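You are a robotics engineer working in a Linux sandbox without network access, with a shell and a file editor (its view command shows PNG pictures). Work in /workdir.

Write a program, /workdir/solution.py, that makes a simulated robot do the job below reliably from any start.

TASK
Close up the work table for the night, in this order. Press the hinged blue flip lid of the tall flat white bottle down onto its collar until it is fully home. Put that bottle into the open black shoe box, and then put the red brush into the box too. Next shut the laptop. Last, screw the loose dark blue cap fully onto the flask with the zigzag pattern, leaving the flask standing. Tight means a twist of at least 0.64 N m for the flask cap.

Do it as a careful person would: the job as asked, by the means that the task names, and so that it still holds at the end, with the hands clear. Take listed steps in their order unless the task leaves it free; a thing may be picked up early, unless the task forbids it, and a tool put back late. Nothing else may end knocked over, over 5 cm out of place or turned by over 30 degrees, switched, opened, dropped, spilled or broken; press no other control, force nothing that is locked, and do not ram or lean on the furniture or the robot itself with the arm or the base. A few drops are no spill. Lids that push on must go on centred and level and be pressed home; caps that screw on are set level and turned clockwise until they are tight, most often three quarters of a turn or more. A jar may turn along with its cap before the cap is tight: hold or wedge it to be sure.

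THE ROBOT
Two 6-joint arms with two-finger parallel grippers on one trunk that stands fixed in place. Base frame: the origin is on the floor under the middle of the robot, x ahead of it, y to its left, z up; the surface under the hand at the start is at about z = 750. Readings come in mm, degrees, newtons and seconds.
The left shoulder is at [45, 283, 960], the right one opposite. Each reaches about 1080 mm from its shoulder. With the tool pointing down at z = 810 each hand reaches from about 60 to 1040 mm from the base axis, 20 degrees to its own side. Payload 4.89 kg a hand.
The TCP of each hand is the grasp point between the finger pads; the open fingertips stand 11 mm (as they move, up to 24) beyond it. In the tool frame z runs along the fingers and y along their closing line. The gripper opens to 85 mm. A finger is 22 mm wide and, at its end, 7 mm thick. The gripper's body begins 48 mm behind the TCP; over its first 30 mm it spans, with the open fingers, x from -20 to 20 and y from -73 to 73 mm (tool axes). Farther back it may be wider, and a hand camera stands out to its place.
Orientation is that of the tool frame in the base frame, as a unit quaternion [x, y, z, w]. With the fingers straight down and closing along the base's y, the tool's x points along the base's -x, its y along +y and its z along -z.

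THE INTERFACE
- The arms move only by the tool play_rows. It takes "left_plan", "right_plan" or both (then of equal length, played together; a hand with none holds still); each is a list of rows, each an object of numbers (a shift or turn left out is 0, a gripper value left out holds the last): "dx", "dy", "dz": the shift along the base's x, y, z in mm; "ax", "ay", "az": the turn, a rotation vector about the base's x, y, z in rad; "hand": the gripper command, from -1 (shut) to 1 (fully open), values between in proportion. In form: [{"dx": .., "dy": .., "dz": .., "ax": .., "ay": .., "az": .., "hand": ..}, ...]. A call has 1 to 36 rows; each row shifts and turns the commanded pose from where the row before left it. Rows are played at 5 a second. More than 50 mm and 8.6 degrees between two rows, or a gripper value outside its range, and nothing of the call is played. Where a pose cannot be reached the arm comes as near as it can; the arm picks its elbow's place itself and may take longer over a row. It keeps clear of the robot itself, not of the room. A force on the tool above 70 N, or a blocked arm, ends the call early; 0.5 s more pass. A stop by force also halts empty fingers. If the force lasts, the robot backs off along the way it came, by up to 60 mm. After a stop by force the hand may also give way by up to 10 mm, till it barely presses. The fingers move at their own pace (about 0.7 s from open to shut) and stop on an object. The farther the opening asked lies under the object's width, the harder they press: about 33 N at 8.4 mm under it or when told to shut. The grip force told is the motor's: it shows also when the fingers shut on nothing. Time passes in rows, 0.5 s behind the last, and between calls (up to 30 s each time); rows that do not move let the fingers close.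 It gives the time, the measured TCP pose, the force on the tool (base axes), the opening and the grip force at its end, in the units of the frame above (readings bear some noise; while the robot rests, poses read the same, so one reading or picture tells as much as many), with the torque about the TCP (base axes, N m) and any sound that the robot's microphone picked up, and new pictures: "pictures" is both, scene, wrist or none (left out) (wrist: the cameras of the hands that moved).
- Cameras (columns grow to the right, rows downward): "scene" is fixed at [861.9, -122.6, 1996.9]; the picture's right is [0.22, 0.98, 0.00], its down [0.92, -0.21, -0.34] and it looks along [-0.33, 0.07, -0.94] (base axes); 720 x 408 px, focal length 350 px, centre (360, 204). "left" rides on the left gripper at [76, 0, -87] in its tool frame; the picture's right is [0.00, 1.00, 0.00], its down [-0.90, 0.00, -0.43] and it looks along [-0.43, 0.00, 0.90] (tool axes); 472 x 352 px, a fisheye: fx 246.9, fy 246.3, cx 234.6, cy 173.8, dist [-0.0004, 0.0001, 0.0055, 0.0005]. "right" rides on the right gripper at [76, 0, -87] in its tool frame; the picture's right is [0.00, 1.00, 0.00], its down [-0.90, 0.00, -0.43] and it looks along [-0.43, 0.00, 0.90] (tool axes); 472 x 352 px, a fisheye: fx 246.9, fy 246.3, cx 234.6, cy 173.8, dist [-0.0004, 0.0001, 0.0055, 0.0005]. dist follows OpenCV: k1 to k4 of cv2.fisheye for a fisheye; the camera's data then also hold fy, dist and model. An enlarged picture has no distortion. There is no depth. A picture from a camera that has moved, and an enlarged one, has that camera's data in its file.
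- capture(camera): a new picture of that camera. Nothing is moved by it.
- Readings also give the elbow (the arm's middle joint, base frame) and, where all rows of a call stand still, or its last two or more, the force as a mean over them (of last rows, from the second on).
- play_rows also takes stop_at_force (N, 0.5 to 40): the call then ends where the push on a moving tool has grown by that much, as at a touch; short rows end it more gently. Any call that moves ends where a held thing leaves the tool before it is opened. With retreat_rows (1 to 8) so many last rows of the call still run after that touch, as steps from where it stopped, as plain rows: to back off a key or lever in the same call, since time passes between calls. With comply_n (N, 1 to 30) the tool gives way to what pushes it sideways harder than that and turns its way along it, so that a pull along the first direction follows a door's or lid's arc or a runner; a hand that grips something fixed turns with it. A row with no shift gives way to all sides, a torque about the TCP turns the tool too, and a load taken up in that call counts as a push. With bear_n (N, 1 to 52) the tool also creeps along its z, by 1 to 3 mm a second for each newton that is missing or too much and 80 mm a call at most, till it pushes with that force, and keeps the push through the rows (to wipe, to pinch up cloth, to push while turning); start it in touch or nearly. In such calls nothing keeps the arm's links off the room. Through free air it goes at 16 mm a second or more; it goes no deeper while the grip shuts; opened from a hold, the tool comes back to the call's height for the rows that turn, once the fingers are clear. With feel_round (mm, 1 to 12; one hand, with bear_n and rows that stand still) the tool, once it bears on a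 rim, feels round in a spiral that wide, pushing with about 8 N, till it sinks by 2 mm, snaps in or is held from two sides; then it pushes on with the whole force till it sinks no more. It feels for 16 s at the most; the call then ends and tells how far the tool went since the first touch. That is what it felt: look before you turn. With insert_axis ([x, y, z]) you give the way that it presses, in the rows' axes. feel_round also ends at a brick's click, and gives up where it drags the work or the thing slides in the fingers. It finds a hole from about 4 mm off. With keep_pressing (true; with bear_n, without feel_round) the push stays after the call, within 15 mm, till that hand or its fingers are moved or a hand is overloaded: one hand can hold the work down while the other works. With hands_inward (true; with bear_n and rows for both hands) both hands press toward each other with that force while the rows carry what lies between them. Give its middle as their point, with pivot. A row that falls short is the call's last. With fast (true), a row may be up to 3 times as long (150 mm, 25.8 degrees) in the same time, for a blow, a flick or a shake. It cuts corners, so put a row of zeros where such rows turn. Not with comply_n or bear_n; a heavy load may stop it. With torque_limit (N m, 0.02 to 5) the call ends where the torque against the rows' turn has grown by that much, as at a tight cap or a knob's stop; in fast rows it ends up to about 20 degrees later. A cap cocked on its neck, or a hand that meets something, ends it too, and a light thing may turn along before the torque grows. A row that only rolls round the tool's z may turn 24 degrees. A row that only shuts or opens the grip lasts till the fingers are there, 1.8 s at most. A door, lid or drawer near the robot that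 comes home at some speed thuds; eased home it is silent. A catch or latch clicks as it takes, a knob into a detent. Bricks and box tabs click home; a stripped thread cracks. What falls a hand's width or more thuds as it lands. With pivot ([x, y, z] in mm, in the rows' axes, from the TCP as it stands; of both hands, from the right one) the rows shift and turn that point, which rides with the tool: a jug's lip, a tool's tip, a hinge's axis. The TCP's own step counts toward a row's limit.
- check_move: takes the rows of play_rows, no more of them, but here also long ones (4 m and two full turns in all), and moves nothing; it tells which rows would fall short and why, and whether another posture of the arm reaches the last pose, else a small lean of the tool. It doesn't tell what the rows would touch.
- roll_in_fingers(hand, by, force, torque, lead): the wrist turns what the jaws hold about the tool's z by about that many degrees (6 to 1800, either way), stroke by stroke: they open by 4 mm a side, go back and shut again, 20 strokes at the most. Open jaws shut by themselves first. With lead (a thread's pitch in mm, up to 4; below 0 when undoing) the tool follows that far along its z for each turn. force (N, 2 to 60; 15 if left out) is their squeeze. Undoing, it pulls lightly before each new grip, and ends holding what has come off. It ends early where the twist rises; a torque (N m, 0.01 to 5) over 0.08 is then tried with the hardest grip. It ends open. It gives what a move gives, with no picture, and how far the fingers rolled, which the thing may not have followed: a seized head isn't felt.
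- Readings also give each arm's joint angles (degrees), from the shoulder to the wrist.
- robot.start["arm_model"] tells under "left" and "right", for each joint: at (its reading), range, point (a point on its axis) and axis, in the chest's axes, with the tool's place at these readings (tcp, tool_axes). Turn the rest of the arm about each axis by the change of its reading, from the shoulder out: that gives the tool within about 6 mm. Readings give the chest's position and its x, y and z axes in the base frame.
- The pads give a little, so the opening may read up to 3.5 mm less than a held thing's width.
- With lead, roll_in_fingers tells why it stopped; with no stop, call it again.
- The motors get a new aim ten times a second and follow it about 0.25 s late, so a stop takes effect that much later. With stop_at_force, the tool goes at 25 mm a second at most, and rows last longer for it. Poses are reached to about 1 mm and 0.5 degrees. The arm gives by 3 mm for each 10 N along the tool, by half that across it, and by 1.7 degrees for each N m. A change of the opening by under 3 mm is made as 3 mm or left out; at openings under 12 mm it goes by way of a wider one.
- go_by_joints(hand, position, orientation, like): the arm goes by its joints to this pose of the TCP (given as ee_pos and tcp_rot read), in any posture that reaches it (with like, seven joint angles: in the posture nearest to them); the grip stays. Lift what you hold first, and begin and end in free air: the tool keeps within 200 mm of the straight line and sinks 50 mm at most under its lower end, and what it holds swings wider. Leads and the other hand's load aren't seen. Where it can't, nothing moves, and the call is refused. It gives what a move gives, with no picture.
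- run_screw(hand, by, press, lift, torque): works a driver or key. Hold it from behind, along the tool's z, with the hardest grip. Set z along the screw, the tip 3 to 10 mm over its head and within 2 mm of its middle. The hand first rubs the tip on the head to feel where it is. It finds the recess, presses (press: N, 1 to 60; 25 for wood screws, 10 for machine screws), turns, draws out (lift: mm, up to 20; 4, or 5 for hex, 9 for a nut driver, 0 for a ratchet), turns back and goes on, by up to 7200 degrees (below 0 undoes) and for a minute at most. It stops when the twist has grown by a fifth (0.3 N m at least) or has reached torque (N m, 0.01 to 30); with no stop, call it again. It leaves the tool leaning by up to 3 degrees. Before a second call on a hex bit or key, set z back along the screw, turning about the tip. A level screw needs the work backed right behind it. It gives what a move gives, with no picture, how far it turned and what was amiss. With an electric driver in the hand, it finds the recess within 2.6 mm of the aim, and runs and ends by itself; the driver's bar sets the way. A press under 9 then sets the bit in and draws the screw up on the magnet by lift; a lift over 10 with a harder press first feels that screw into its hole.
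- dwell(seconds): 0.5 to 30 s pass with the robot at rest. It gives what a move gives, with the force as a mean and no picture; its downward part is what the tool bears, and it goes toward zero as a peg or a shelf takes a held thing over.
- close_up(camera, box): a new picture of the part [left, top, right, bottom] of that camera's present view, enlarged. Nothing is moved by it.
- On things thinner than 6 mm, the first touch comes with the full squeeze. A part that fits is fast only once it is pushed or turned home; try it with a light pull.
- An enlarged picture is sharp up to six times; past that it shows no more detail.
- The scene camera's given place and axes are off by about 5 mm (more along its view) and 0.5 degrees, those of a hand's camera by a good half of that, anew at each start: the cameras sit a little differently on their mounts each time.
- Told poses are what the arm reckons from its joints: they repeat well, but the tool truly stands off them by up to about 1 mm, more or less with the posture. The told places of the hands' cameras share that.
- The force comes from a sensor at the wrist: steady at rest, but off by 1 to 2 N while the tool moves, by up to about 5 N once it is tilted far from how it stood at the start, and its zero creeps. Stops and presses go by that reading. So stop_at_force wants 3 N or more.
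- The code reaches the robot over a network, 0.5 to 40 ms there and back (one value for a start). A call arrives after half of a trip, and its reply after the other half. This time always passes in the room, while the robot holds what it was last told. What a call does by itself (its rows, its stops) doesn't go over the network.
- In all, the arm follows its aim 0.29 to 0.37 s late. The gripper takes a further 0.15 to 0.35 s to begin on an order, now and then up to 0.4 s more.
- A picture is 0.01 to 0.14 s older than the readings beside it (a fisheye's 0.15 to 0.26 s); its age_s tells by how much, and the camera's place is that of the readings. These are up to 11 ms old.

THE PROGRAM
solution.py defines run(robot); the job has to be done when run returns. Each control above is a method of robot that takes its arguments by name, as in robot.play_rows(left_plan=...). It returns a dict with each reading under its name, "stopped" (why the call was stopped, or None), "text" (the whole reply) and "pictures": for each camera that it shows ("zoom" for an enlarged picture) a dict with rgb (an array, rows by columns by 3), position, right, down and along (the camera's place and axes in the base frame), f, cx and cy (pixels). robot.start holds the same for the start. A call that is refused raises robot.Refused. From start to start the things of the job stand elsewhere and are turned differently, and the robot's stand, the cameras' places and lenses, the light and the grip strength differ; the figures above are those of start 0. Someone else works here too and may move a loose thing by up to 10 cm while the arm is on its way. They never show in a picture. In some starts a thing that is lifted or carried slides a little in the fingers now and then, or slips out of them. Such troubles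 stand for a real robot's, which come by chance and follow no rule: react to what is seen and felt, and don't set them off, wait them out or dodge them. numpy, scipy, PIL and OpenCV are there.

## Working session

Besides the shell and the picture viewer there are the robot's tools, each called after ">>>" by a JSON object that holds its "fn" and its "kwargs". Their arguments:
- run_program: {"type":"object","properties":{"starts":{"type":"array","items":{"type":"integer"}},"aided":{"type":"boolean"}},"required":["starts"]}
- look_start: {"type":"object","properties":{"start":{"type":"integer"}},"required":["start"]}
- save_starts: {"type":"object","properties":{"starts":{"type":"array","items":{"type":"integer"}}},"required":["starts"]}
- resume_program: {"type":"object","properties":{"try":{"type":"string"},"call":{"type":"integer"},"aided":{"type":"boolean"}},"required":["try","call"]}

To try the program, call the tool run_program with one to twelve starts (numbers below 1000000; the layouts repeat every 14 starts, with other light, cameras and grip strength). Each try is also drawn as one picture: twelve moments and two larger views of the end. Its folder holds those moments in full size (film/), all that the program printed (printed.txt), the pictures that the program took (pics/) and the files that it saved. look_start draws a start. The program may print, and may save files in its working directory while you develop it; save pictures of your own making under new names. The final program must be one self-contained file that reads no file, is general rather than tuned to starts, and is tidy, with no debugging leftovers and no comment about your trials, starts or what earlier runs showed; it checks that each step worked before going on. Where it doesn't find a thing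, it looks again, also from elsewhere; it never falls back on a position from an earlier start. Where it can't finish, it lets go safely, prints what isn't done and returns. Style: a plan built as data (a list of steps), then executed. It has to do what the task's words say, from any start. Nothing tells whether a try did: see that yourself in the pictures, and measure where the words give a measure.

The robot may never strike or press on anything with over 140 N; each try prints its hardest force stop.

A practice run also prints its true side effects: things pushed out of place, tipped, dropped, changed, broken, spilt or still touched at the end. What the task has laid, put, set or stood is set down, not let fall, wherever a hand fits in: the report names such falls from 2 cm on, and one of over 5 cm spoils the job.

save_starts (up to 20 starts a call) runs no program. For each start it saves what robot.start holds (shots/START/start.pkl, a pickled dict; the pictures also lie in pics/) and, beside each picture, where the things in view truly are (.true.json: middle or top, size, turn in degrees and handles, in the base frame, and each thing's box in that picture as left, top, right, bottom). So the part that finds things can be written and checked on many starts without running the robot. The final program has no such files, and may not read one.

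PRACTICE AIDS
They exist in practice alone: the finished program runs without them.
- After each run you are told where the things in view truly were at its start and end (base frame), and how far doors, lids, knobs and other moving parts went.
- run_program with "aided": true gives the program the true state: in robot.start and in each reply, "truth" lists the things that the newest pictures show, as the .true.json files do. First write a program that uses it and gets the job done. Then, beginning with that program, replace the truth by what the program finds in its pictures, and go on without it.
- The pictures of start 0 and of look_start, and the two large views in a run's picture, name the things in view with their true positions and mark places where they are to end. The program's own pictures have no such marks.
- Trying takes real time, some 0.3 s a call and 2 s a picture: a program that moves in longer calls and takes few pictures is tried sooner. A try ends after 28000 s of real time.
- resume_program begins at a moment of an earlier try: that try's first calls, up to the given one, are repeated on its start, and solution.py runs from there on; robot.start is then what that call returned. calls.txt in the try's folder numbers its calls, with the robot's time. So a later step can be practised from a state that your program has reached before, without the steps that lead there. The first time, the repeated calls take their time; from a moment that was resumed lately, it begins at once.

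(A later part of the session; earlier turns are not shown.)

View /workdir/runs/015_start1/film.png

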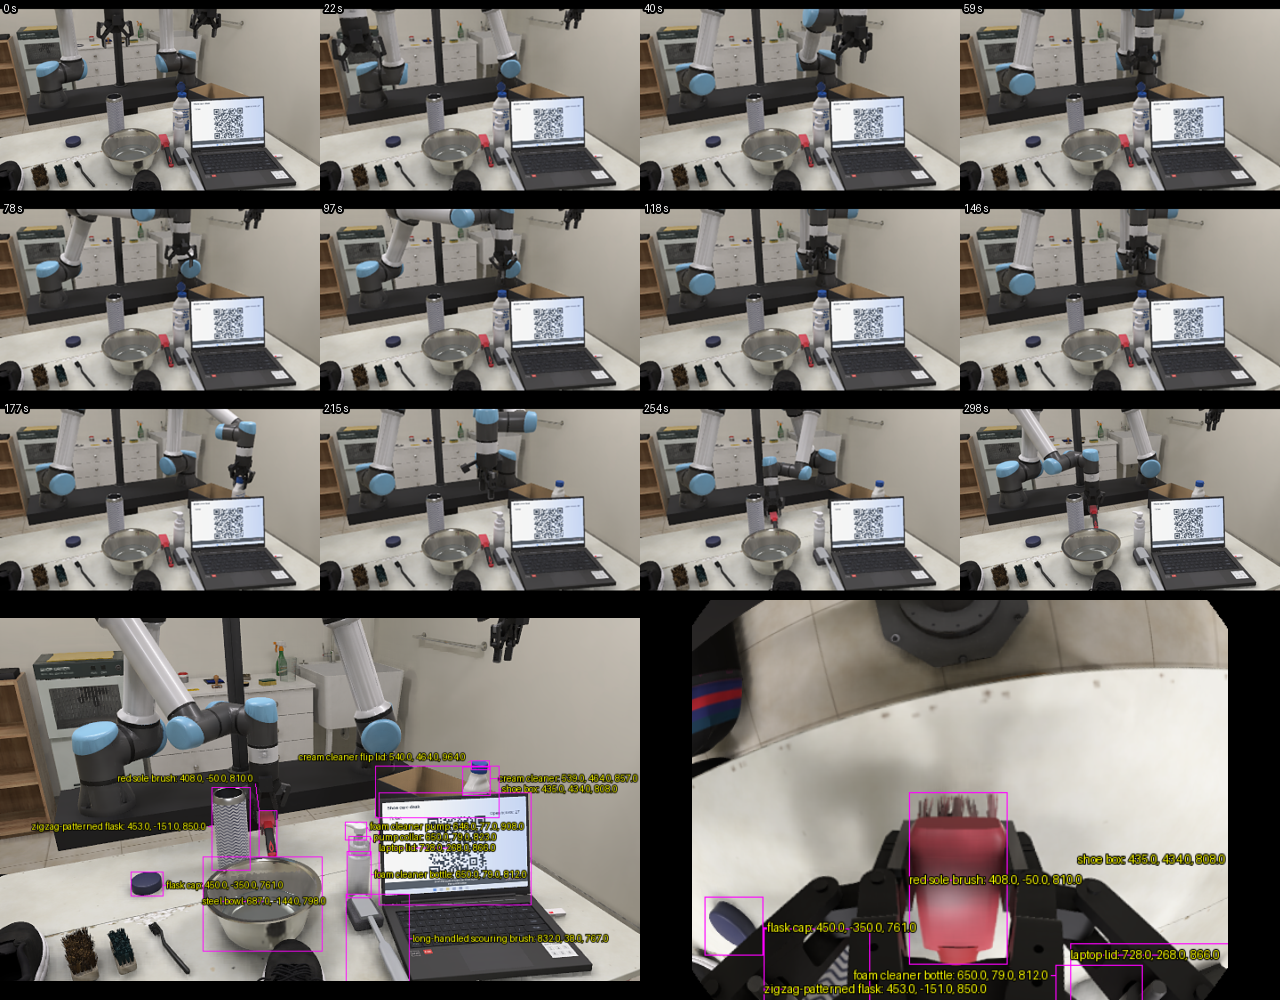

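```bash
cd /workdir && ls && cat build.sh && wc -l src/* && cat src/_head.py src/a_geometry.py src/b_robot.py
```

```text
build.sh
data.py
fake.py
lib.py
pics
res.sh
runs
shots
solution.py
src
start0
tmp
tools_mont.py
tr.py
#!/bin/bash
# usage: build.sh [dev part]; lib.py always holds the program without the dev part
cd /workdir
cat src/_head.py src/[a-h]_*.py > lib.py
if [ -n "$1" ]; then cat lib.py "$@" > solution.py; fi
   22 src/_head.py
  114 src/a_geometry.py
  237 src/b_robot.py
  167 src/c_view.py
   47 src/d1.py
  338 src/d_things.py
   53 src/dev.py
   35 src/e1.py
   36 src/e2.py
   23 src/e3.py
   55 src/e4.py
   30 src/e5.py
   15 src/e6.py
   15 src/e7.py
  144 src/e_bench.py
  211 src/f_steps.py
  137 src/g_cap.py
   48 src/h_plan.py
   43 src/x_core.py
 1770 total
"""Close up the work table: bottle lid, bottle and brush into the box, laptop shut, cap onto the flask."""
import collections
import functools
import itertools
import math

import cv2
import numpy as np
from scipy import ndimage, optimize
from scipy.spatial.distance import cdist
from scipy.spatial.transform import Rotation

# Lengths are in mm, angles in degrees, forces in N.
UP = np.array([0.0, 0.0, 1.0])
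TABLE = 750.0
STAND_FRONT, STAND_TOP = 200.0, 800.0
WORK_AREA = (230.0, -680.0), (1000.0, 600.0)
WIDEST = 85.0
MARGIN, FAR = 25.0, 45.0
ROOMY = 48.0


# --------------------------------------------------------------------------- geometry

def unit(v):
    v = np.asarray(v, float)
    return v / max(np.linalg.norm(v), 1e-9)


def wrap(degrees, period=360.0):
    return (degrees + period / 2) % period - period / 2


def heading(degrees):
    return np.array([math.cos(math.radians(degrees)), math.sin(math.radians(degrees)), 0.0])


def azimuth(v):
    return math.degrees(math.atan2(v[1], v[0]))


def at(point, z):
    """The point over or under `point` at the height z."""
    return np.array([point[0], point[1], z], float)


def apart(a, b):
    """Distance between two points as seen from above."""
    return math.hypot(a[0] - b[0], a[1] - b[1])


def cross(a, b):
    return np.array([a[1] * b[2] - a[2] * b[1], a[2] * b[0] - a[0] * b[2], a[0] * b[1] - a[1] * b[0]])


def turn(axis, degrees):
    """Matrix of a turn about an axis."""
    return cv2.Rodrigues(unit(axis) * math.radians(degrees))[0]


def angle_about(axis, a, b):
    """The turn about a unit axis that takes the direction a to b."""
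    return math.degrees(math.atan2(axis @ cross(a, b), a @ b - (axis @ a) * (axis @ b)))


def pointing(yaw, lean=0.0):
    """Tool axes with the fingers down and the camera opposite `yaw`; they then swing by `lean` toward `yaw`."""
    return turn(UP, yaw) @ turn([0, 1, 0], -lean) @ np.diag([-1.0, 1.0, -1.0])


def between(start, end, step=40.0, angle=8.0):
    """Poses on the straight way from one pose to another, without the first."""
    shift = end[0] - start[0]
    spin = Rotation.from_matrix(end[1] @ start[1].T).as_rotvec()
    count = int(max(1, math.ceil(np.linalg.norm(shift) / step), math.ceil(math.degrees(np.linalg.norm(spin)) / angle)))
    return [(start[0] + shift * k / count, cv2.Rodrigues(spin * k / count)[0] @ start[1]) for k in range(1, count + 1)]


class Kinematics:
    """One arm: three parallel pitch joints between a base joint and a two-joint wrist."""

    def __init__(self, model, chest):
        real = [i for i, (low, high) in enumerate(model["range"]) if high > low]
        self.real = real
        self.rest = np.array(model["at"])[real]
        self.limits = np.array(model["range"])[real]
        self.point = np.array(model["point"])[real] + chest
        self.axis = np.array([unit(a) for a in np.array(model["axis"])[real]])
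        self.tcp = np.array(model["tcp"]) + chest
        self.tool = Rotation.from_matrix(np.array(model["tool_axes"]).T).as_matrix()
        self.wrist = self.point[4] + self.axis[4] * ((self.point[5] - self.point[4]) @ self.axis[4])
        self.base = self.point[0]

    def links(self, joints):
        """Shoulder, elbow and the three wrist points at these joint angles."""
        rot, shift, places = np.eye(3), np.zeros(3), []
        for point, axis, change in zip(self.point[:5], self.axis, joints - self.rest):
            places.append(rot @ point + shift)
            rot = rot @ turn(axis, change)
            shift = places[-1] - rot @ point
        return np.array(places[1:] + [rot @ self.wrist + shift])

    def solve(self, position, rot, flipped=False):
        """Joint angles (elbow up) for a pose, or None; `flipped` picks the wrist's other posture."""
        point, axis, pitch_axis = self.point, self.axis, self.axis[1]
        whole = rot @ self.tool.T
        reach = position + whole @ (self.wrist - self.tcp) - self.base
        aside = pitch_axis @ (self.wrist - self.base) / max(math.hypot(*reach[:2]), 1e-6)
        if abs(aside) > 0.9:
            return None
        swing = angle_about(axis[0], pitch_axis, heading(azimuth(reach) + 90 - math.degrees(math.asin(aside))))
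        swung = turn(axis[0], swing)
        roll_axis = swung.T @ whole @ axis[5]
        side = np.sign(axis[4] @ cross(pitch_axis, axis[5])) * (-1 if flipped else 1)
        pitch = angle_about(pitch_axis, axis[4], side * unit(cross(pitch_axis, roll_axis)))
        pitched = turn(pitch_axis, pitch)
        bend = angle_about(axis[4], axis[5], pitched.T @ roll_axis)
        left_over = (swung @ pitched @ turn(axis[4], bend)).T @ whole
        roll = angle_about(axis[5], self.tool[:, 0], left_over @ self.tool[:, 0])
        goal = self.base + swung.T @ reach - pitched @ (self.wrist - point[3]) - point[1]
        upper, fore, goal = (v - pitch_axis * (v @ pitch_axis) for v in (point[2] - point[1], point[3] - point[2], goal))
        cosine = (goal @ goal - upper @ upper - fore @ fore) / (2 * np.linalg.norm(upper) * np.linalg.norm(fore))
        if abs(cosine) > 1:
            return None
        elbow = math.degrees(math.acos(cosine)) - angle_about(pitch_axis, upper, fore)
        shoulder = angle_about(pitch_axis, upper + turn(pitch_axis, elbow) @ fore, goal)
        tilt = (pitch - shoulder - elbow) * np.sign(axis[3] @ pitch_axis)
        middle = self.limits.mean(axis=1)
        return middle + wrap(self.rest + [swing, shoulder, elbow, tilt, bend, roll] - middle)

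    def slack(self, joints):
        """Degrees left to the nearest joint end, stretched elbow or straight wrist."""
        if joints is None:
            return -180.0
        ends = np.minimum(joints - self.limits[:, 0], self.limits[:, 1] - joints)
        return min(ends.min(), ends[2] - 5, joints[2] - 15, abs(joints[4]) - 12)


# --------------------------------------------------------------------------- room for the arms

def fingertip(opening):
    """How far the fingertips stand beyond the TCP."""
    return float(np.interp(opening, [0, 38, 66, 85], [23.4, 22.0, 17.0, 10.5]))


@functools.lru_cache(maxsize=64)
def gripper_balls(opening):
    """The hand as balls (x, y, z, radius) in its tool frame."""
    pad, tip = opening / 2, fingertip(opening)
    half = [(x, pad + 5, tip - z, 7) for x in (-5, 5) for z in (7, 18, 30)]
    half += [(0, pad + 10, tip - 45, 16), (0, pad + 22, tip - 51, 14), (0, pad / 2 + 10, -52, 19),
             (0, pad / 2 + 40, -62, 14), (0, pad / 4 + 50, -84, 14), (0, 22, -80, 24), (-41, 7, -100, 16),
             (-41, 7, -115, 16), (84, 3, -104, 18)]
    middle = [(0, 0, -70, 22), (6, 0, -63, 15), (0, 0, -125, 39), (0, 0, -150, 39), (0, 0, -175, 39), (0, 0, -205, 42), (55, 0, -119, 10)]
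    return np.array(half + [(x, -y, z, r) for x, y, z, r in half] + middle, float)


def arm_balls(links):
    """The arm's links as balls in the base frame."""
    shoulder, elbow, first, second, third = links
    across = unit(second - first)
    pieces = [(shoulder, elbow + 135 * across, 62, 8), (elbow + 135 * across, elbow, 62, 3), (elbow, first, 46, 10),
              (first - 15 * across, second, 46, 4), (second - 15 * unit(third - second), third + 15 * unit(third - second), 46, 4)]
    return np.vstack([np.column_stack([np.linspace(a, b, count), np.full(count, radius)]) for a, b, radius, count in pieces])


def composed(frame, pose):
    """A pose given in a frame, in the base frame."""
    return frame[0] + frame[1] @ pose[0], frame[1] @ pose[1]


def inverse(pose):
    return -pose[1].T @ pose[0], pose[1].T


def raised(pose, height):
    return pose[0] + height * UP, pose[1]


def backed(pose, distance):
    """The pose drawn back along the fingers."""
    return pose[0] - distance * pose[1][:, 2], pose[1]


def placed(balls, pose):
    """Balls given in a frame, in the base frame."""
    return np.column_stack([balls[:, :3] @ pose[1].T + pose[0], balls[:, 3]])


def gap_to_posts(balls, posts):
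    """Least gap between balls and upright posts (x, y, top, radius)."""
    balls = balls[balls[:, 2] - balls[:, 3] < posts[:, 2].max(initial=0) + FAR]
    if len(balls):
        low, high = (balls[:, :3] - balls[:, 3:]).min(axis=0) - FAR, (balls[:, :2] + balls[:, 3:]).max(axis=0) + FAR
        posts = posts[(posts[:, :3] + posts[:, 3:] > low).all(axis=1) & (posts[:, :2] - posts[:, 3:] < high).all(axis=1)]
    if not len(balls) or not len(posts):
        return FAR
    beside = np.maximum(cdist(balls[:, :2], posts[:, :2]) - posts[:, 3], 0)
    above = np.maximum(balls[:, 2, None] - posts[:, 2], 0)
    return min(FAR, float((np.hypot(beside, above) - balls[:, 3, None]).min()))


def gap_between(balls, others):
    return float((cdist(balls[:, :3], others[:, :3]) - balls[:, 3, None] - others[:, 3]).min())


class Failed(Exception):
    """An attempt at a step did not work."""


class Arm:
    """One arm: its readings, what it could do, and its moves."""

    def __init__(self, rig, name):
        self.rig, self.name = rig, name
        self.model = Kinematics(rig.state["arm_model"][name], np.array(rig.state["chest position"]))
        self.outward = math.copysign(1, self.model.base[1])
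        self.camera = self.pose[1].T @ (rig.state["pictures"][name]["position"] - self.pose[0])
        self.camera_shift = np.zeros(3)  # measured error of the camera's told place, in tool axes
        self.held, self.load = None, np.zeros((0, 4))

    def read(self, what):
        return self.rig.state[f"{self.name}_{what}"]

    @property
    def other(self):
        return next(arm for arm in self.rig.arms if arm is not self)

    @property
    def pose(self):
        return np.array(self.read("ee_pos")), Rotation.from_quat(self.read("tcp_rot")).as_matrix()

    @property
    def opening(self):
        return self.read("grip_width")

    def bearing(self, point):
        return azimuth(point - self.model.base)

    def balls(self, pose, opening):
        """Arm and hand at a pose that is within reach."""
        return np.vstack([arm_balls(self.model.links(self.model.solve(*pose))), placed(gripper_balls(opening), pose)])

    def body(self):
        joints = np.array(self.read("joint angles"))[self.model.real]
        hand = np.vstack([gripper_balls(self.opening), self.load])
        return np.vstack([arm_balls(self.model.links(joints)), placed(hand, self.pose)])

    def reaches(self, poses, slack=4.0):
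        """Whether the joints can follow these neighbouring poses with some degrees to spare."""
        last = None
        for pose in poses:
            joints = self.model.solve(*pose)
            if self.model.slack(joints) < slack or (last is not None and np.abs(joints - last).max() > 60):
                return False
            last = joints
        return True

    def room(self, poses, obstacles, opening, load=None, other=None):
        """Least gaps along the poses: to known things, furniture and the other arm's balls; to the clutter."""
        if not self.reaches(poses):
            return np.full(2, -math.inf)
        least = np.full(2, FAR)
        for pose in poses:
            balls = self.balls(pose, opening)
            bulky = balls[balls[:, 3] > 17]
            floor = np.where(bulky[:, 0] < STAND_FRONT + bulky[:, 3], STAND_TOP, TABLE)
            balls = balls if load is None else np.vstack([balls, placed(load, pose)])
            least = np.minimum(least, [gap_to_posts(balls, posts) for posts in obstacles])
            least[0] = min(least[0], (bulky[:, 2] - bulky[:, 3] - floor).min(), FAR if other is None else gap_between(balls, other))
        return least

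    def route(self, start, goal, height):
        """Poses up to a height, round the arm's base and down to the goal, turning the way the wrist allows."""
        def polar(pose):
            yaw = azimuth(pose[1][:, 1]) - 90
            lean = math.degrees(math.atan2(pose[1][:, 2] @ heading(yaw), -pose[1][2, 2]))
            roll = self.model.solve(at(pose[0], TABLE + 200), pointing(yaw))
            bearing = self.bearing(pose[0])
            turned = wrap(yaw - bearing) if roll is None else self.outward * roll[5] + wrap(yaw - bearing - self.outward * roll[5])
            return np.array([apart(pose[0], self.model.base), bearing, max(pose[0][2], height), turned, lean])

        def pose_of(radius, bearing, z, turned, lean):
            return at(self.model.base + radius * heading(bearing), z), pointing(bearing + turned, lean)

        corners = [start] + [pose_of(*row) for row in np.linspace(polar(start), polar(goal), 13)] + [goal]
        return thinned([pose for a, b in zip(corners, corners[1:]) for pose in between(a, b, 10, 2)], start)

    def find_route(self, goal, obstacles):
        """The lowest route that keeps the margin, or as much of it as its two ends do; None if there is none."""
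        start, other = self.pose, self.other.body()
        first, last = (self.room([pose], obstacles, self.opening, self.load, other) for pose in (start, goal))
        if last[0] < 0:
            return None
        needed = np.minimum(MARGIN, (np.minimum(first, last) if first[0] > -math.inf else last) - 3)
        for height in np.arange(min(start[0][2], goal[0][2]), TABLE + 560, 30):
            poses = self.route(start, goal, height)
            if (self.room(poses, obstacles, self.opening, self.load, other) >= needed).all():
                return poses
        return None

    def parking(self):
        place = at(self.model.base + 370 * heading(48 * self.outward), TABLE + 440)
        return place, pointing(20 * self.outward)

    def rows(self, poses, step, angle=8.0):
        rows, last = [], self.pose
        for corner in poses:
            for pose in between(last, corner, step, angle):
                spin = Rotation.from_matrix(pose[1] @ last[1].T).as_rotvec()
                rows.append(dict(zip(("dx", "dy", "dz", "ax", "ay", "az"), map(float, [*(pose[0] - last[0]), *spin]))))
                last = pose
        return rows

    def play(self, rows, **options):
        """Play rows in as many calls as they need; True if all were played."""
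        for first in range(0, len(rows), 36):
            if self.rig.call("play_rows", **{f"{self.name}_plan": rows[first:first + 36]}, **options)["stopped"]:
                return False
        return True

    def follow(self, poses, step=45.0, **options):
        """Go through the poses on straight lines; True if nothing stopped the hand."""
        return self.play(self.rows(poses, step), **options)

    def shift(self, by, step=45.0, **options):
        position, rot = self.pose
        return self.follow([(position + by, rot)], step, **options)

    def settle(self, pose, tolerance=0.6):
        """Take out what a move or a load has left between the hand and a pose."""
        for _ in range(3):
            if np.linalg.norm(self.pose[0] - pose[0]) < tolerance:
                return
            self.follow([pose])

    def open(self, width):
        if abs(self.opening - width) > 2:
            self.play([{"hand": 2 * width / WIDEST - 1}])

    def squeeze(self):
        """Shut the jaws; returns their opening."""
        self.play([{"hand": -1.0}])
        return self.opening

    def force(self):
        self.play([{"dx": 0.0}] * 3)
        return np.array(self.read("force"))


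def thinned(poses, start):
    """As few of a path's close poses as keep its rows short enough and its corners."""
    kept, last = [], start
    for pose, ahead in zip(poses, poses[1:]):
        came, goes = pose[0] - last[0], ahead[0] - pose[0]
        corner = np.linalg.norm(came) > 3 and np.linalg.norm(goes) > 1 and unit(came) @ unit(goes) < 0.8
        if corner or len(between(last, ahead, 44, 8)) > 1:
            kept.append(pose)
            last = pose
    return kept + poses[-1:]


class Rig:
    """The robot, with its newest readings."""

    def __init__(self, robot):
        self.robot, self.state = robot, dict(robot.start)
        self.arms = [Arm(self, "left"), Arm(self, "right")]

    def call(self, name, **arguments):
        reply = getattr(self.robot, name)(**arguments)
        self.state.update(reply)
        return reply
```

```bash
cd /workdir && cat src/c_view.py src/d_things.py
```

```text
# --------------------------------------------------------------------------- pictures

def ramp(value, low, high):
    return np.clip((value - low) / (high - low), 0, 1)


def ring(centre, radius, first=(1, 0, 0), second=(0, 1, 0), count=24):
    """Points of a circle in the plane of two directions."""
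    angle = np.linspace(0, 2 * math.pi, count, endpoint=False)[:, None]
    return centre + radius * (np.cos(angle) * first + np.sin(angle) * second)


def grid(low, high, cell, z):
    """Points of a level grid, by rows of x and columns of y."""
    x, y = np.meshgrid(np.arange(low[0], high[0], cell), np.arange(low[1], high[1], cell), indexing="ij")
    return np.dstack([x, y, np.full_like(x, z)]).astype(float)


class View:
    """One picture with its camera. Colours are scaled so that the table is white."""

    def __init__(self, picture, shift, robot_balls):
        self.origin = np.array(picture["position"]) + shift
        self.axes = np.array([unit(picture[name]) for name in ("right", "down", "along")])
        self.focal = np.array([picture["f"], picture.get("fy", picture["f"])])
        self.centre = np.array([picture["cx"], picture["cy"]]) - 0.5
        self.fisheye = picture["dist"] if picture.get("model") == "fisheye" else None
        rgb = cv2.GaussianBlur(picture["rgb"].astype(np.float32), (0, 0), 0.7)
        self.seen = self.unhidden(rgb.shape[:2], robot_balls)
        self.rgb = rgb / self.white(rgb)
        self.grey = self.rgb.mean(axis=2)
        self.glare = (rgb.min(axis=2) > 215) & (rgb.max(axis=2) > 248)
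        self.rgb[self.glare] = self.grey[self.glare, None]
        self.shares = {}

    def project(self, points):
        local = (points - self.origin) @ self.axes.T
        aside = np.maximum(np.hypot(local[..., 0], local[..., 1]), 1e-6)
        angle = np.minimum(np.arctan2(aside, local[..., 2]), 1.5)
        if self.fisheye is None:
            radius = np.tan(angle)
        else:
            radius = angle * np.polyval([*self.fisheye[::-1], 1.0], angle * angle)
        return local[..., :2] * (radius / aside)[..., None] * self.focal + self.centre

    def sample(self, image, points):
        """An image of this view at the places of points in the room; zero outside."""
        pixels = self.project(points).astype(np.float32)
        values = cv2.remap(image, pixels.reshape(-1, pixels.shape[-2], 2), None, cv2.INTER_LINEAR)
        return values.reshape(pixels.shape[:-1] + image.shape[2:])

    def unhidden(self, size, balls):
        """Where the picture shows neither the robot nor the rim of the lens."""
        seen = np.ones(size, np.uint8)
        if self.fisheye is not None:
            rows, columns = np.indices(size)
            seen[np.hypot(columns - self.centre[0], rows - self.centre[1]) > 1.04 * self.focal[0]] = 0
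        for *middle, radius in balls:
            toward, distance = unit(middle - self.origin), np.linalg.norm(middle - self.origin)
            if distance > 1.5 * radius and toward @ self.axes[2] > 0.3:
                first = unit(cross(toward, self.axes[1]))
                outline = self.project(ring(middle, 1.1 * radius + 1, first, cross(toward, first), 12))
                cv2.fillConvexPoly(seen, cv2.convexHull(outline.round().astype(np.int32)), 0)
        return seen.astype(np.float32)

    def white(self, rgb):
        """The usual colour of the bright, plain parts of the picture."""
        colours = rgb[self.seen > 0][::7]
        plain = colours[np.ptp(colours, axis=1) < 0.22 * colours.max(axis=1)]
        plain = plain if len(plain) > 200 else colours
        level = plain.mean(axis=1)
        low, high = np.percentile(level, [65, 90])
        return np.maximum(np.median(plain[(level >= low) & (level <= high)], axis=0), 20)

    def share(self, colour):
        """How much each pixel looks like a colour, from 0 to 1."""
        if colour not in self.shares:
            self.shares[colour] = colour(self).astype(np.float32)
        return self.shares[colour]


def blue(view):
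    r, g, b = np.moveaxis(view.rgb, 2, 0)
    return np.maximum(ramp(b - r, 0.13, 0.27), ramp((b - r) / (b + 0.1), 0.3, 0.5)) * ramp(g - r, -0.01, 0.03)


def navy(view):
    r, g, b = np.moveaxis(view.rgb, 2, 0)
    return ramp((b - np.maximum(r, g)) / (b + 0.1), 0.07, 0.15) * ramp(np.abs(g - r), 0.09, 0.05) * ramp(view.grey, 0.85, 0.65)


def red(view):
    r, g, b = np.moveaxis(view.rgb, 2, 0)
    return ramp((r - g) / (r + 0.1), 0.15, 0.35) * ramp(g - b, 0.06, 0.02)


def brown(view):
    r, g, b = np.moveaxis(view.rgb, 2, 0)
    return ramp((r - b) / (r + 0.08), 0.14, 0.24) * ramp((g - b) / (g + 0.08), 0.06, 0.12)


def dark(view):
    return ramp(view.grey, 0.62, 0.38) * ramp(np.ptp(view.rgb, axis=2), 0.14, 0.08)


def black(view):
    return ramp(view.grey, 0.42, 0.2) * ramp(np.ptp(view.rgb, axis=2), 0.12, 0.06)


def pale(view):
    return ramp(view.grey, 0.3, 0.55) * ramp(np.ptp(view.rgb, axis=2) / (view.grey + 0.1), 0.35, 0.2)


def bare(view):
    """Wide, even stretches of the table's own colour; glare counts for little."""
    level = np.log(view.grey + 0.1)
    detail = np.abs(cv2.GaussianBlur(level, (0, 0), 1.0) - cv2.GaussianBlur(level, (0, 0), 2.5))
    r, g, b = np.moveaxis(cv2.GaussianBlur(view.rgb, (0, 0), 1.5) / (view.grey[..., None] + 0.1), 2, 0)
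    plain = (detail < 0.016) & (b - g < 0.018) & (np.maximum(r, g) - b < 0.07) & (view.grey > 0.5) & (view.seen > 0)
    plain = cv2.morphologyEx(plain.astype(np.uint8), cv2.MORPH_OPEN, cv2.getStructuringElement(cv2.MORPH_ELLIPSE, (11, 11)))
    _, labels, sizes, _ = cv2.connectedComponentsWithStats(plain)
    wide = plain * (sizes[:, cv2.CC_STAT_AREA] > 500)[labels]
    return cv2.dilate(wide, np.ones((3, 3), np.uint8)) * np.where(view.glare, 0.3, 1.0)


class Window:
    """The part of a view round a point, straightened, for comparing with a model's outline."""

    def __init__(self, view, centre, radius, size=180):
        self.view, self.size = view, size
        along = unit(centre - view.origin)
        right = unit(cross(view.axes[1], along))
        self.axes = np.array([right, cross(along, right), along])
        self.scale = np.linalg.norm(centre - view.origin) * (size - 1) / (2 * radius)
        span = np.linspace(-radius, radius, size)
        self.points = centre + span[None, :, None] * self.axes[0] + span[:, None, None] * self.axes[1]
        self.seen = view.sample(view.seen, self.points)
        self.votes = {}

    def match(self, pieces, colours):
        """Per colour of some convex pieces (points, colour; later ones in front): votes, visible and whole area."""
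        labels = np.zeros((self.size, self.size), np.uint8)
        for points, colour in pieces:
            local = (points - self.view.origin) @ self.axes.T
            pixels = local[:, :2] / np.maximum(local[:, 2:], 10) * self.scale + (self.size - 1) / 2
            cv2.fillConvexPoly(labels, cv2.convexHull((16 * pixels).round().astype(np.int32)), colours.index(colour) + 1, 8, 4)
        totals = []
        for label, colour in enumerate(colours, 1):
            if colour not in self.votes:
                vote = self.view.sample(2 * self.view.share(colour) - 1, self.points) * self.seen
                self.votes[colour] = cv2.merge([vote, self.seen, np.ones_like(vote)])
            mask = cv2.compare(labels, label, cv2.CMP_EQ)
            totals.append(np.array(cv2.mean(self.votes[colour], mask)[:3]) * cv2.countNonZero(mask))
        return np.array(totals)


def climb(score, start, steps):
    """Parameters near `start` with the highest score."""
    best = np.array(start, float)
    for scale in (1.0, 0.4):
        simplex = np.vstack([np.zeros(len(steps)), np.eye(len(steps)) * scale]) - scale / 3
        found = optimize.minimize(lambda u, origin=best: -score(origin + u * steps), simplex[0], method="Nelder-Mead",
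                                  options={"initial_simplex": simplex, "xatol": 0.03, "fatol": math.inf, "maxfev": 160})
        best = best + found.x * steps
    return best


# --------------------------------------------------------------------------- the things of the job

def block(origin, axes, *spans):
    """Corners of a block that spans (from, to) along each of three directions."""
    return origin + np.array(list(itertools.product(*spans)), float) @ np.array(axes)


def row_of_posts(start, end, radius):
    """Posts from one top point to another."""
    count = int(apart(start, end) / radius) + 2
    return np.column_stack([np.linspace(start, end, count), np.full(count, radius)])


class Thing:
    """A thing with a model; `place` holds x, y and whatever else the model needs."""

    name = ""
    colours = {}  # the model's colours with their weights; it is spotted by a level patch of the first
    level, patch, round_patch = TABLE, (0, 0), False
    extent, steps = 0, ()  # radius of the model, and first steps of a fit
    enough = 0.4
    distance = 0  # from which it is best looked at

    def __init__(self):
        self.place = None

    @property
    def position(self):
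        return at(self.place, self.level)

    def guesses(self, x, y, yaw):
        """Places to start a fit from, given where the coloured patch lies."""
        return [(x, y)]

    def pieces(self, place, eye):
        """The coloured convex pieces that show the thing from a viewpoint."""
        raise NotImplementedError

    def middle(self, place):
        return at(place, self.level)

    def posts(self):
        """The thing as an obstacle."""
        raise NotImplementedError

    def template(self, yaw, cell):
        """Weights that favour the colour inside the patch and not round it."""
        length, width = self.patch
        rim = 0.15 * width + 8
        reach = math.ceil((math.hypot(length, width) / 2 + rim) / cell)
        offsets = grid((-reach, -reach), (reach + 1, reach + 1), 1, 0) * cell
        along, across = np.abs(offsets @ heading(yaw)), np.abs(offsets @ heading(yaw + 90))
        beyond = np.hypot(along, across) - length / 2 if self.round_patch else np.maximum(along - length / 2, across - width / 2)
        inside, outside = beyond < -1, (beyond > 3) & (beyond < rim)
        return (inside / inside.sum() - 0.8 * outside / outside.sum()).astype(np.float32)

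    def spots(self, views, low, high, count=3):
        """The likeliest (score, x, y, yaw) of the coloured patch, from all views laid over each other at its height."""
        cell = min(8.0, self.patch[1] / 10)
        margin = self.patch[0]
        points = grid(np.subtract(low, margin), np.add(high, margin), cell, self.level)
        total, weight = np.zeros(points.shape[:2], np.float32), np.full(points.shape[:2], 0.05, np.float32)
        for view in views:
            rays = view.origin - points
            trust = view.sample(view.seen, points) * (np.maximum(rays[..., 2], 0) / np.linalg.norm(rays, axis=2)) ** 4
            total += trust * view.sample(view.share(next(iter(self.colours))), points)
            weight += trust
        yaws = [0] if self.round_patch else range(0, 180, 6)
        scores = np.array([cv2.filter2D(total / weight, -1, self.template(yaw, cell)) for yaw in yaws])
        best = np.where(((points[..., :2] >= low) & (points[..., :2] <= high)).all(axis=2), scores.max(axis=0), 0)
        found = []
        while len(found) < count and best.max() > 0.25:
            index = np.unravel_index(best.argmax(), best.shape)
            found.append((best.max(), *points[index][:2], yaws[scores[(slice(None), *index)].argmax()]))
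            best[np.linalg.norm(points - points[index], axis=2) < self.patch[1]] = 0
        return found

    def fit(self, views, guesses):
        """The best place near some guesses, with how well it matches (up to 1); None if no view shows it."""
        middle = np.mean([self.middle(guess) for guess in guesses], axis=0)
        facing = [view for view in views if view.sample(view.seen, middle[None])[0] > 0.5]
        facing.sort(key=lambda view: apart(view.origin, middle) + 0.3 * view.origin[2])
        windows = [Window(view, middle, self.extent) for view in facing[:6]]
        if not windows:
            return None, 0.0

        def match(place):
            return sum(window.match(self.pieces(place, window.view.origin), list(self.colours)) for window in windows)

        def score(place):
            return match(place)[:, 0] @ list(self.colours.values())

        starts = sorted(guesses, key=score)[-2:]
        place = max((climb(score, start, self.steps) for start in starts), key=score)
        return place, min(votes / max(visible, 0.6 * whole) for votes, visible, whole in match(place) if whole)

    def find(self, views, near=None, reach=170.0):
        """Update the place from the views, anywhere on the table or only near a point; True if it was seen."""
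        low, high = WORK_AREA if near is None else (near[:2] - reach, near[:2] + reach)
        fits = [(score, *self.fit(views, self.guesses(*spot))) for score, *spot in self.spots(views, low, high)]
        _, place, self.quality = max(fits, key=lambda fit: fit[0] * fit[2], default=(0, None, 0.0))
        if self.quality >= self.enough:
            self.move_to(place)
        return self.quality >= self.enough

    def move_to(self, place):
        self.place = np.array(place, float)

    def still_there(self, view, tolerance=11.0):
        place, self.quality = self.fit([view], [self.place])
        return self.quality >= 0.5 * self.enough and apart(place, self.place) < tolerance


class Portable(Thing):
    """A thing that a hand carries. Its frame stands on the table, turned with it."""

    opening, widths = WIDEST, (0, 0)  # of the jaws before the grip, and least and most in it
    standoff = 80

    def frame(self, place=None):
        place = self.place if place is None else place
        return at(place, TABLE), turn(UP, place[2] if len(place) > 2 else 0)

    def grasps(self):
        """Poses of the hand in the thing's frame, each with a bonus."""
        raise NotImplementedError

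    def balls(self):
        """The thing's bulk in its frame."""
        raise NotImplementedError

    def posts(self):
        balls = placed(self.balls(), self.frame())
        return balls + np.outer(balls[:, 3], [0, 0, 1, 0])


class Bottle(Portable):
    """Place: x, y, the direction in which the lid shuts, the lid's angle."""

    name, colours = "bottle", {blue: 1}
    level, patch, round_patch = TABLE + 205, (40, 40), True
    extent, steps, distance = 65, (4, 4, 15, 20), 200
    opening, widths = 80, (36, 60)

    def guesses(self, x, y, yaw):
        return [(x, y, facing, lid) for facing in range(0, 360, 20) for lid in (110, 50)] + [(x, y, 0, 0)]

    def on_lid(self, place, angle, out, above):
        """A point of the lid at an angle: `out` from the hinge along it and `above` its inner face."""
        forward, lifted = heading(place[2]), turn(heading(place[2] - 90), angle)
        return at(place, self.level + 2) - 19.6 * forward + lifted @ (out * forward + above * UP)

    def pieces(self, place, eye):
        collar = np.vstack([ring(at(place, z), 19.6) for z in (self.level - 17, self.level)])
        angle = max(place[3], 0)
        along = unit(self.on_lid(place, angle, 1, 0) - self.on_lid(place, angle, 0, 0))
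        lid = np.vstack([ring(self.on_lid(place, angle, 19.6, above), 19.6, along, heading(place[2] + 90)) for above in (-1.5, 8)])
        return [(collar, blue), (lid, blue)]

    def move_to(self, place):
        shut = place[3] < 25 and self.place is not None  # a shut lid does not show which way the bottle faces
        super().move_to([*place[:2], self.place[2], place[3]] if shut else place)

    def grasps(self):
        return [(0, (180 * UP, pointing(yaw))) for yaw in (90, -90)]

    def balls(self):
        body = [(0, y, z, 23) for y in (-18, 0, 18) for z in (15, 55, 95, 135)]
        lid = self.on_lid(np.zeros(3), max(self.place[3], 0), 20, -10) - TABLE * UP
        return np.array(body + [(0, 0, 165, 25), (0, 0, 198, 21), (*lid, 24)])

    def berths(self, box):
        """Places in the box: across either end."""
        return [(*(box.position + along * heading(box.place[2]))[:2], box.place[2] + way) for along in (-112, 112) for way in (0, 180)]


class Box(Thing):
    """Place: x, y, the direction of its length."""

    name, colours = "box", {brown: 1}
    level, patch = TABLE + 116, (305, 185)
    extent, steps, distance = 230, (6, 6, 3), 380

    def guesses(self, x, y, yaw):
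        return [(x, y, yaw)]

    def pieces(self, place, eye):
        axes = heading(place[2]), heading(place[2] + 90), UP
        return [(block(at(place, self.level), axes, (-152, 152), (-92, 92), (0,)), brown)]

    def posts(self):
        axes = heading(self.place[2]), heading(self.place[2] + 90), UP
        corners = block(self.position, axes, (-157, 157), (-97, 97), (0,))[[0, 1, 3, 2, 0]]
        return np.vstack([row_of_posts(a, b, 5) for a, b in zip(corners, corners[1:])])

    def beyond(self, points):
        """How far points lie outside the box's walls, seen from above."""
        offsets = np.abs((points[..., :2] - self.place[:2]) @ turn(UP, self.place[2])[:2, :2])
        return (offsets - np.array(self.patch) / 2).max(axis=-1)


class Brush(Portable):
    """Place: x and y of the middle of its length, the direction of its head."""

    name, colours = "brush", {red: 1, dark: 0.7}
    level, patch = TABLE + 38, (80, 36)
    extent, steps, distance = 120, (4, 4, 4), 340
    opening, widths, standoff = 58, (30, 44), 100

    def guesses(self, x, y, yaw):
        return [(*(np.array([x, y, 0]) - 54 * heading(way))[:2], way) for way in (yaw, yaw + 180)]

    def pieces(self, place, eye):
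        origin, axes = at(place, TABLE), (heading(place[2]), heading(place[2] + 90), UP)
        handle = np.vstack([block(origin, axes, (-4,), (-9, 9), (22, 32)), block(origin, axes, (-55,), (-8, 8), (10, 20))])
        return [(handle, dark), (block(origin, axes, (-3, 22), (-10, 10), (26, 34)), red),
                (block(origin, axes, (20, 95), (-17.5, 17.5), (27, 37)), red)]

    def grasps(self):
        found = []
        for along, lean, yaw in itertools.product((45, 62, 78), (0, 22, 32), (0, 180)):
            bonus = -0.1 * lean - 0.08 * (along - 45)
            found.append((bonus, (np.array([along, 0, 36.0]), turn([0, 1, 0], lean) @ pointing(yaw))))
        return found

    def balls(self):
        head = [(x, 0, 21, 19) for x in (35, 56, 77)]
        return np.array(head + [(x, 0, 30 + 0.22 * x, 11) for x in range(-86, 20, 20)], float)

    def berths(self, box):
        """Places in the box: along its length."""
        return [(*(box.position + along * heading(box.place[2]))[:2], box.place[2] + way)
                for along in (-45, -30, -15, 15, 30, 45) for way in (0, 180)]


class Laptop(Thing):
    """Place: x and y of the middle of its hinge, the direction in which the lid shuts, the lid's angle."""

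    name, colours = "laptop", {dark: 1, pale: 0.3}
    level, patch = TABLE + 16, (312, 217)
    extent, steps, distance = 300, (8, 8, 3, 8), 450

    def guesses(self, x, y, yaw):
        return [(*(np.array([x, y, 0]) - back * heading(way))[:2], way, lid)
                for way in (yaw - 90, yaw + 90) for back in (108, 70, 30) for lid in (110, 80, 40, 0)]

    def middle(self, place):
        return at(place, self.level + 40) + 60 * heading(place[2])

    def lid_axes(self, place, angle):
        """Directions along the lid, along the hinge and out of the lid's back."""
        lifted = turn(heading(place[2] - 90), angle)
        return lifted @ heading(place[2]), heading(place[2] + 90), lifted @ UP

    def pieces(self, place, eye):
        hinge, lid = at(place, self.level), self.lid_axes(place, max(place[3], 0))
        screen = [(block(hinge, lid, (25, 205), (-147, 147), (0,)), pale)] if (eye - hinge) @ lid[2] < -40 else []
        return [(block(hinge, self.lid_axes(place, 0), (-4, 213), (-155, 155), (-12, -2)), dark),
                (block(hinge, lid, (0, 215), (-155, 155), (0, 4)), dark)] + screen

    def posts(self):
        rows = []
        for angle, out in itertools.product((0, self.place[3]), range(10, 215, 28)):
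            along, across, _ = self.lid_axes(self.place, max(angle, 0))
            rows.append(row_of_posts(*(self.position + 10 * UP + out * along + side * across for side in (-148, 148)), 14))
        return np.vstack(rows)


class Flask(Thing):
    """Place: x, y."""

    name, colours = "flask", {black: 1, pale: 0.2}
    level, patch, round_patch = TABLE + 200, (58, 58), True
    extent, steps, distance = 90, (4, 4), 260
    enough = 0.3
    MOUTH = 30.9

    def pieces(self, place, eye):
        body = np.vstack([ring(at(place, z), 35) for z in (self.level - 90, self.level - 15)])
        return [(body, pale), (ring(at(place, self.level), 28.5), black)]

    def posts(self):
        return np.array([[*self.position, 38]])

    def mouth(self, view):
        """The middle of the mouth, from the inner edge of its bright rim in one enlarged view; None if unclear."""
        centre, radii = self.position, np.arange(20, 41, 0.1)
        spokes = ring(np.zeros(3), 1, count=90)
        for _ in range(2):
            grey = view.sample(view.grey, centre + spokes[:, None] * radii[:, None])
            rise = ndimage.gaussian_filter1d(np.log(grey + 0.25), 3, axis=1, order=1)
            peaks = (rise == ndimage.maximum_filter1d(rise, 15, axis=1)) & (rise > 0.5 * rise.max(axis=1, keepdims=True))
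            edge = centre + spokes * radii[peaks.argmax(axis=1), None]
            circle = optimize.least_squares(lambda c, edge=edge: np.hypot(*(edge[:, :2] - c[:2]).T) - c[2],
                                            [*centre[:2], self.MOUTH], loss="cauchy", f_scale=0.3)
            centre = at(circle.x, self.level)
        if (np.abs(circle.fun) < 0.5).mean() < 0.6 or abs(circle.x[2] - self.MOUTH) > 2.5:
            return None
        return view.origin + (centre - view.origin) * self.MOUTH / circle.x[2]


class Cap(Portable):
    """Place: x, y."""

    name, colours = "cap", {navy: 1}
    level, patch, round_patch = TABLE + 23, (66, 66), True
    extent, steps, distance = 60, (4, 4), 260
    opening, widths = WIDEST, (60, 70)
    PROFILE = (0, 31), (2, 33), (23, 33)  # depth under its top and radius

    def pieces(self, place, eye):
        return [(np.vstack([ring(at(place, z), 32.5) for z in (TABLE + 1, self.level - 1)]), navy)]

    def grasps(self):
        return [(0, (23 * UP, pointing(yaw))) for yaw in range(0, 360, 20)]

    def balls(self):
        return np.column_stack([ring(11.5 * UP, 22, count=8), np.full(8, 12)])

    def middle_in(self, view, guess, axes):
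        """From one enlarged view near the fingers: the middle of the cap's top, and the direction of its axis."""
        window = Window(view, guess, 62, 360)

        def shape(change):
            tipped = turn(axes[:, 1], change[3]) @ axes
            return guess + change[:3], tipped

        def match(change):
            top, tipped = shape(change)
            rims = [ring(top + depth * tipped[:, 2], radius, tipped[:, 0], tipped[:, 1], 48) for depth, radius in self.PROFILE]
            return window.match([(np.vstack(rims), navy)], [navy])[0]

        change = climb(lambda change: match(change)[0], np.zeros(4), (3, 3, 3, 4))
        votes, _, whole = match(change)
        top, tipped = shape(change)
        return (top, -tipped[:, 2]) if votes > 0.5 * whole else None
```

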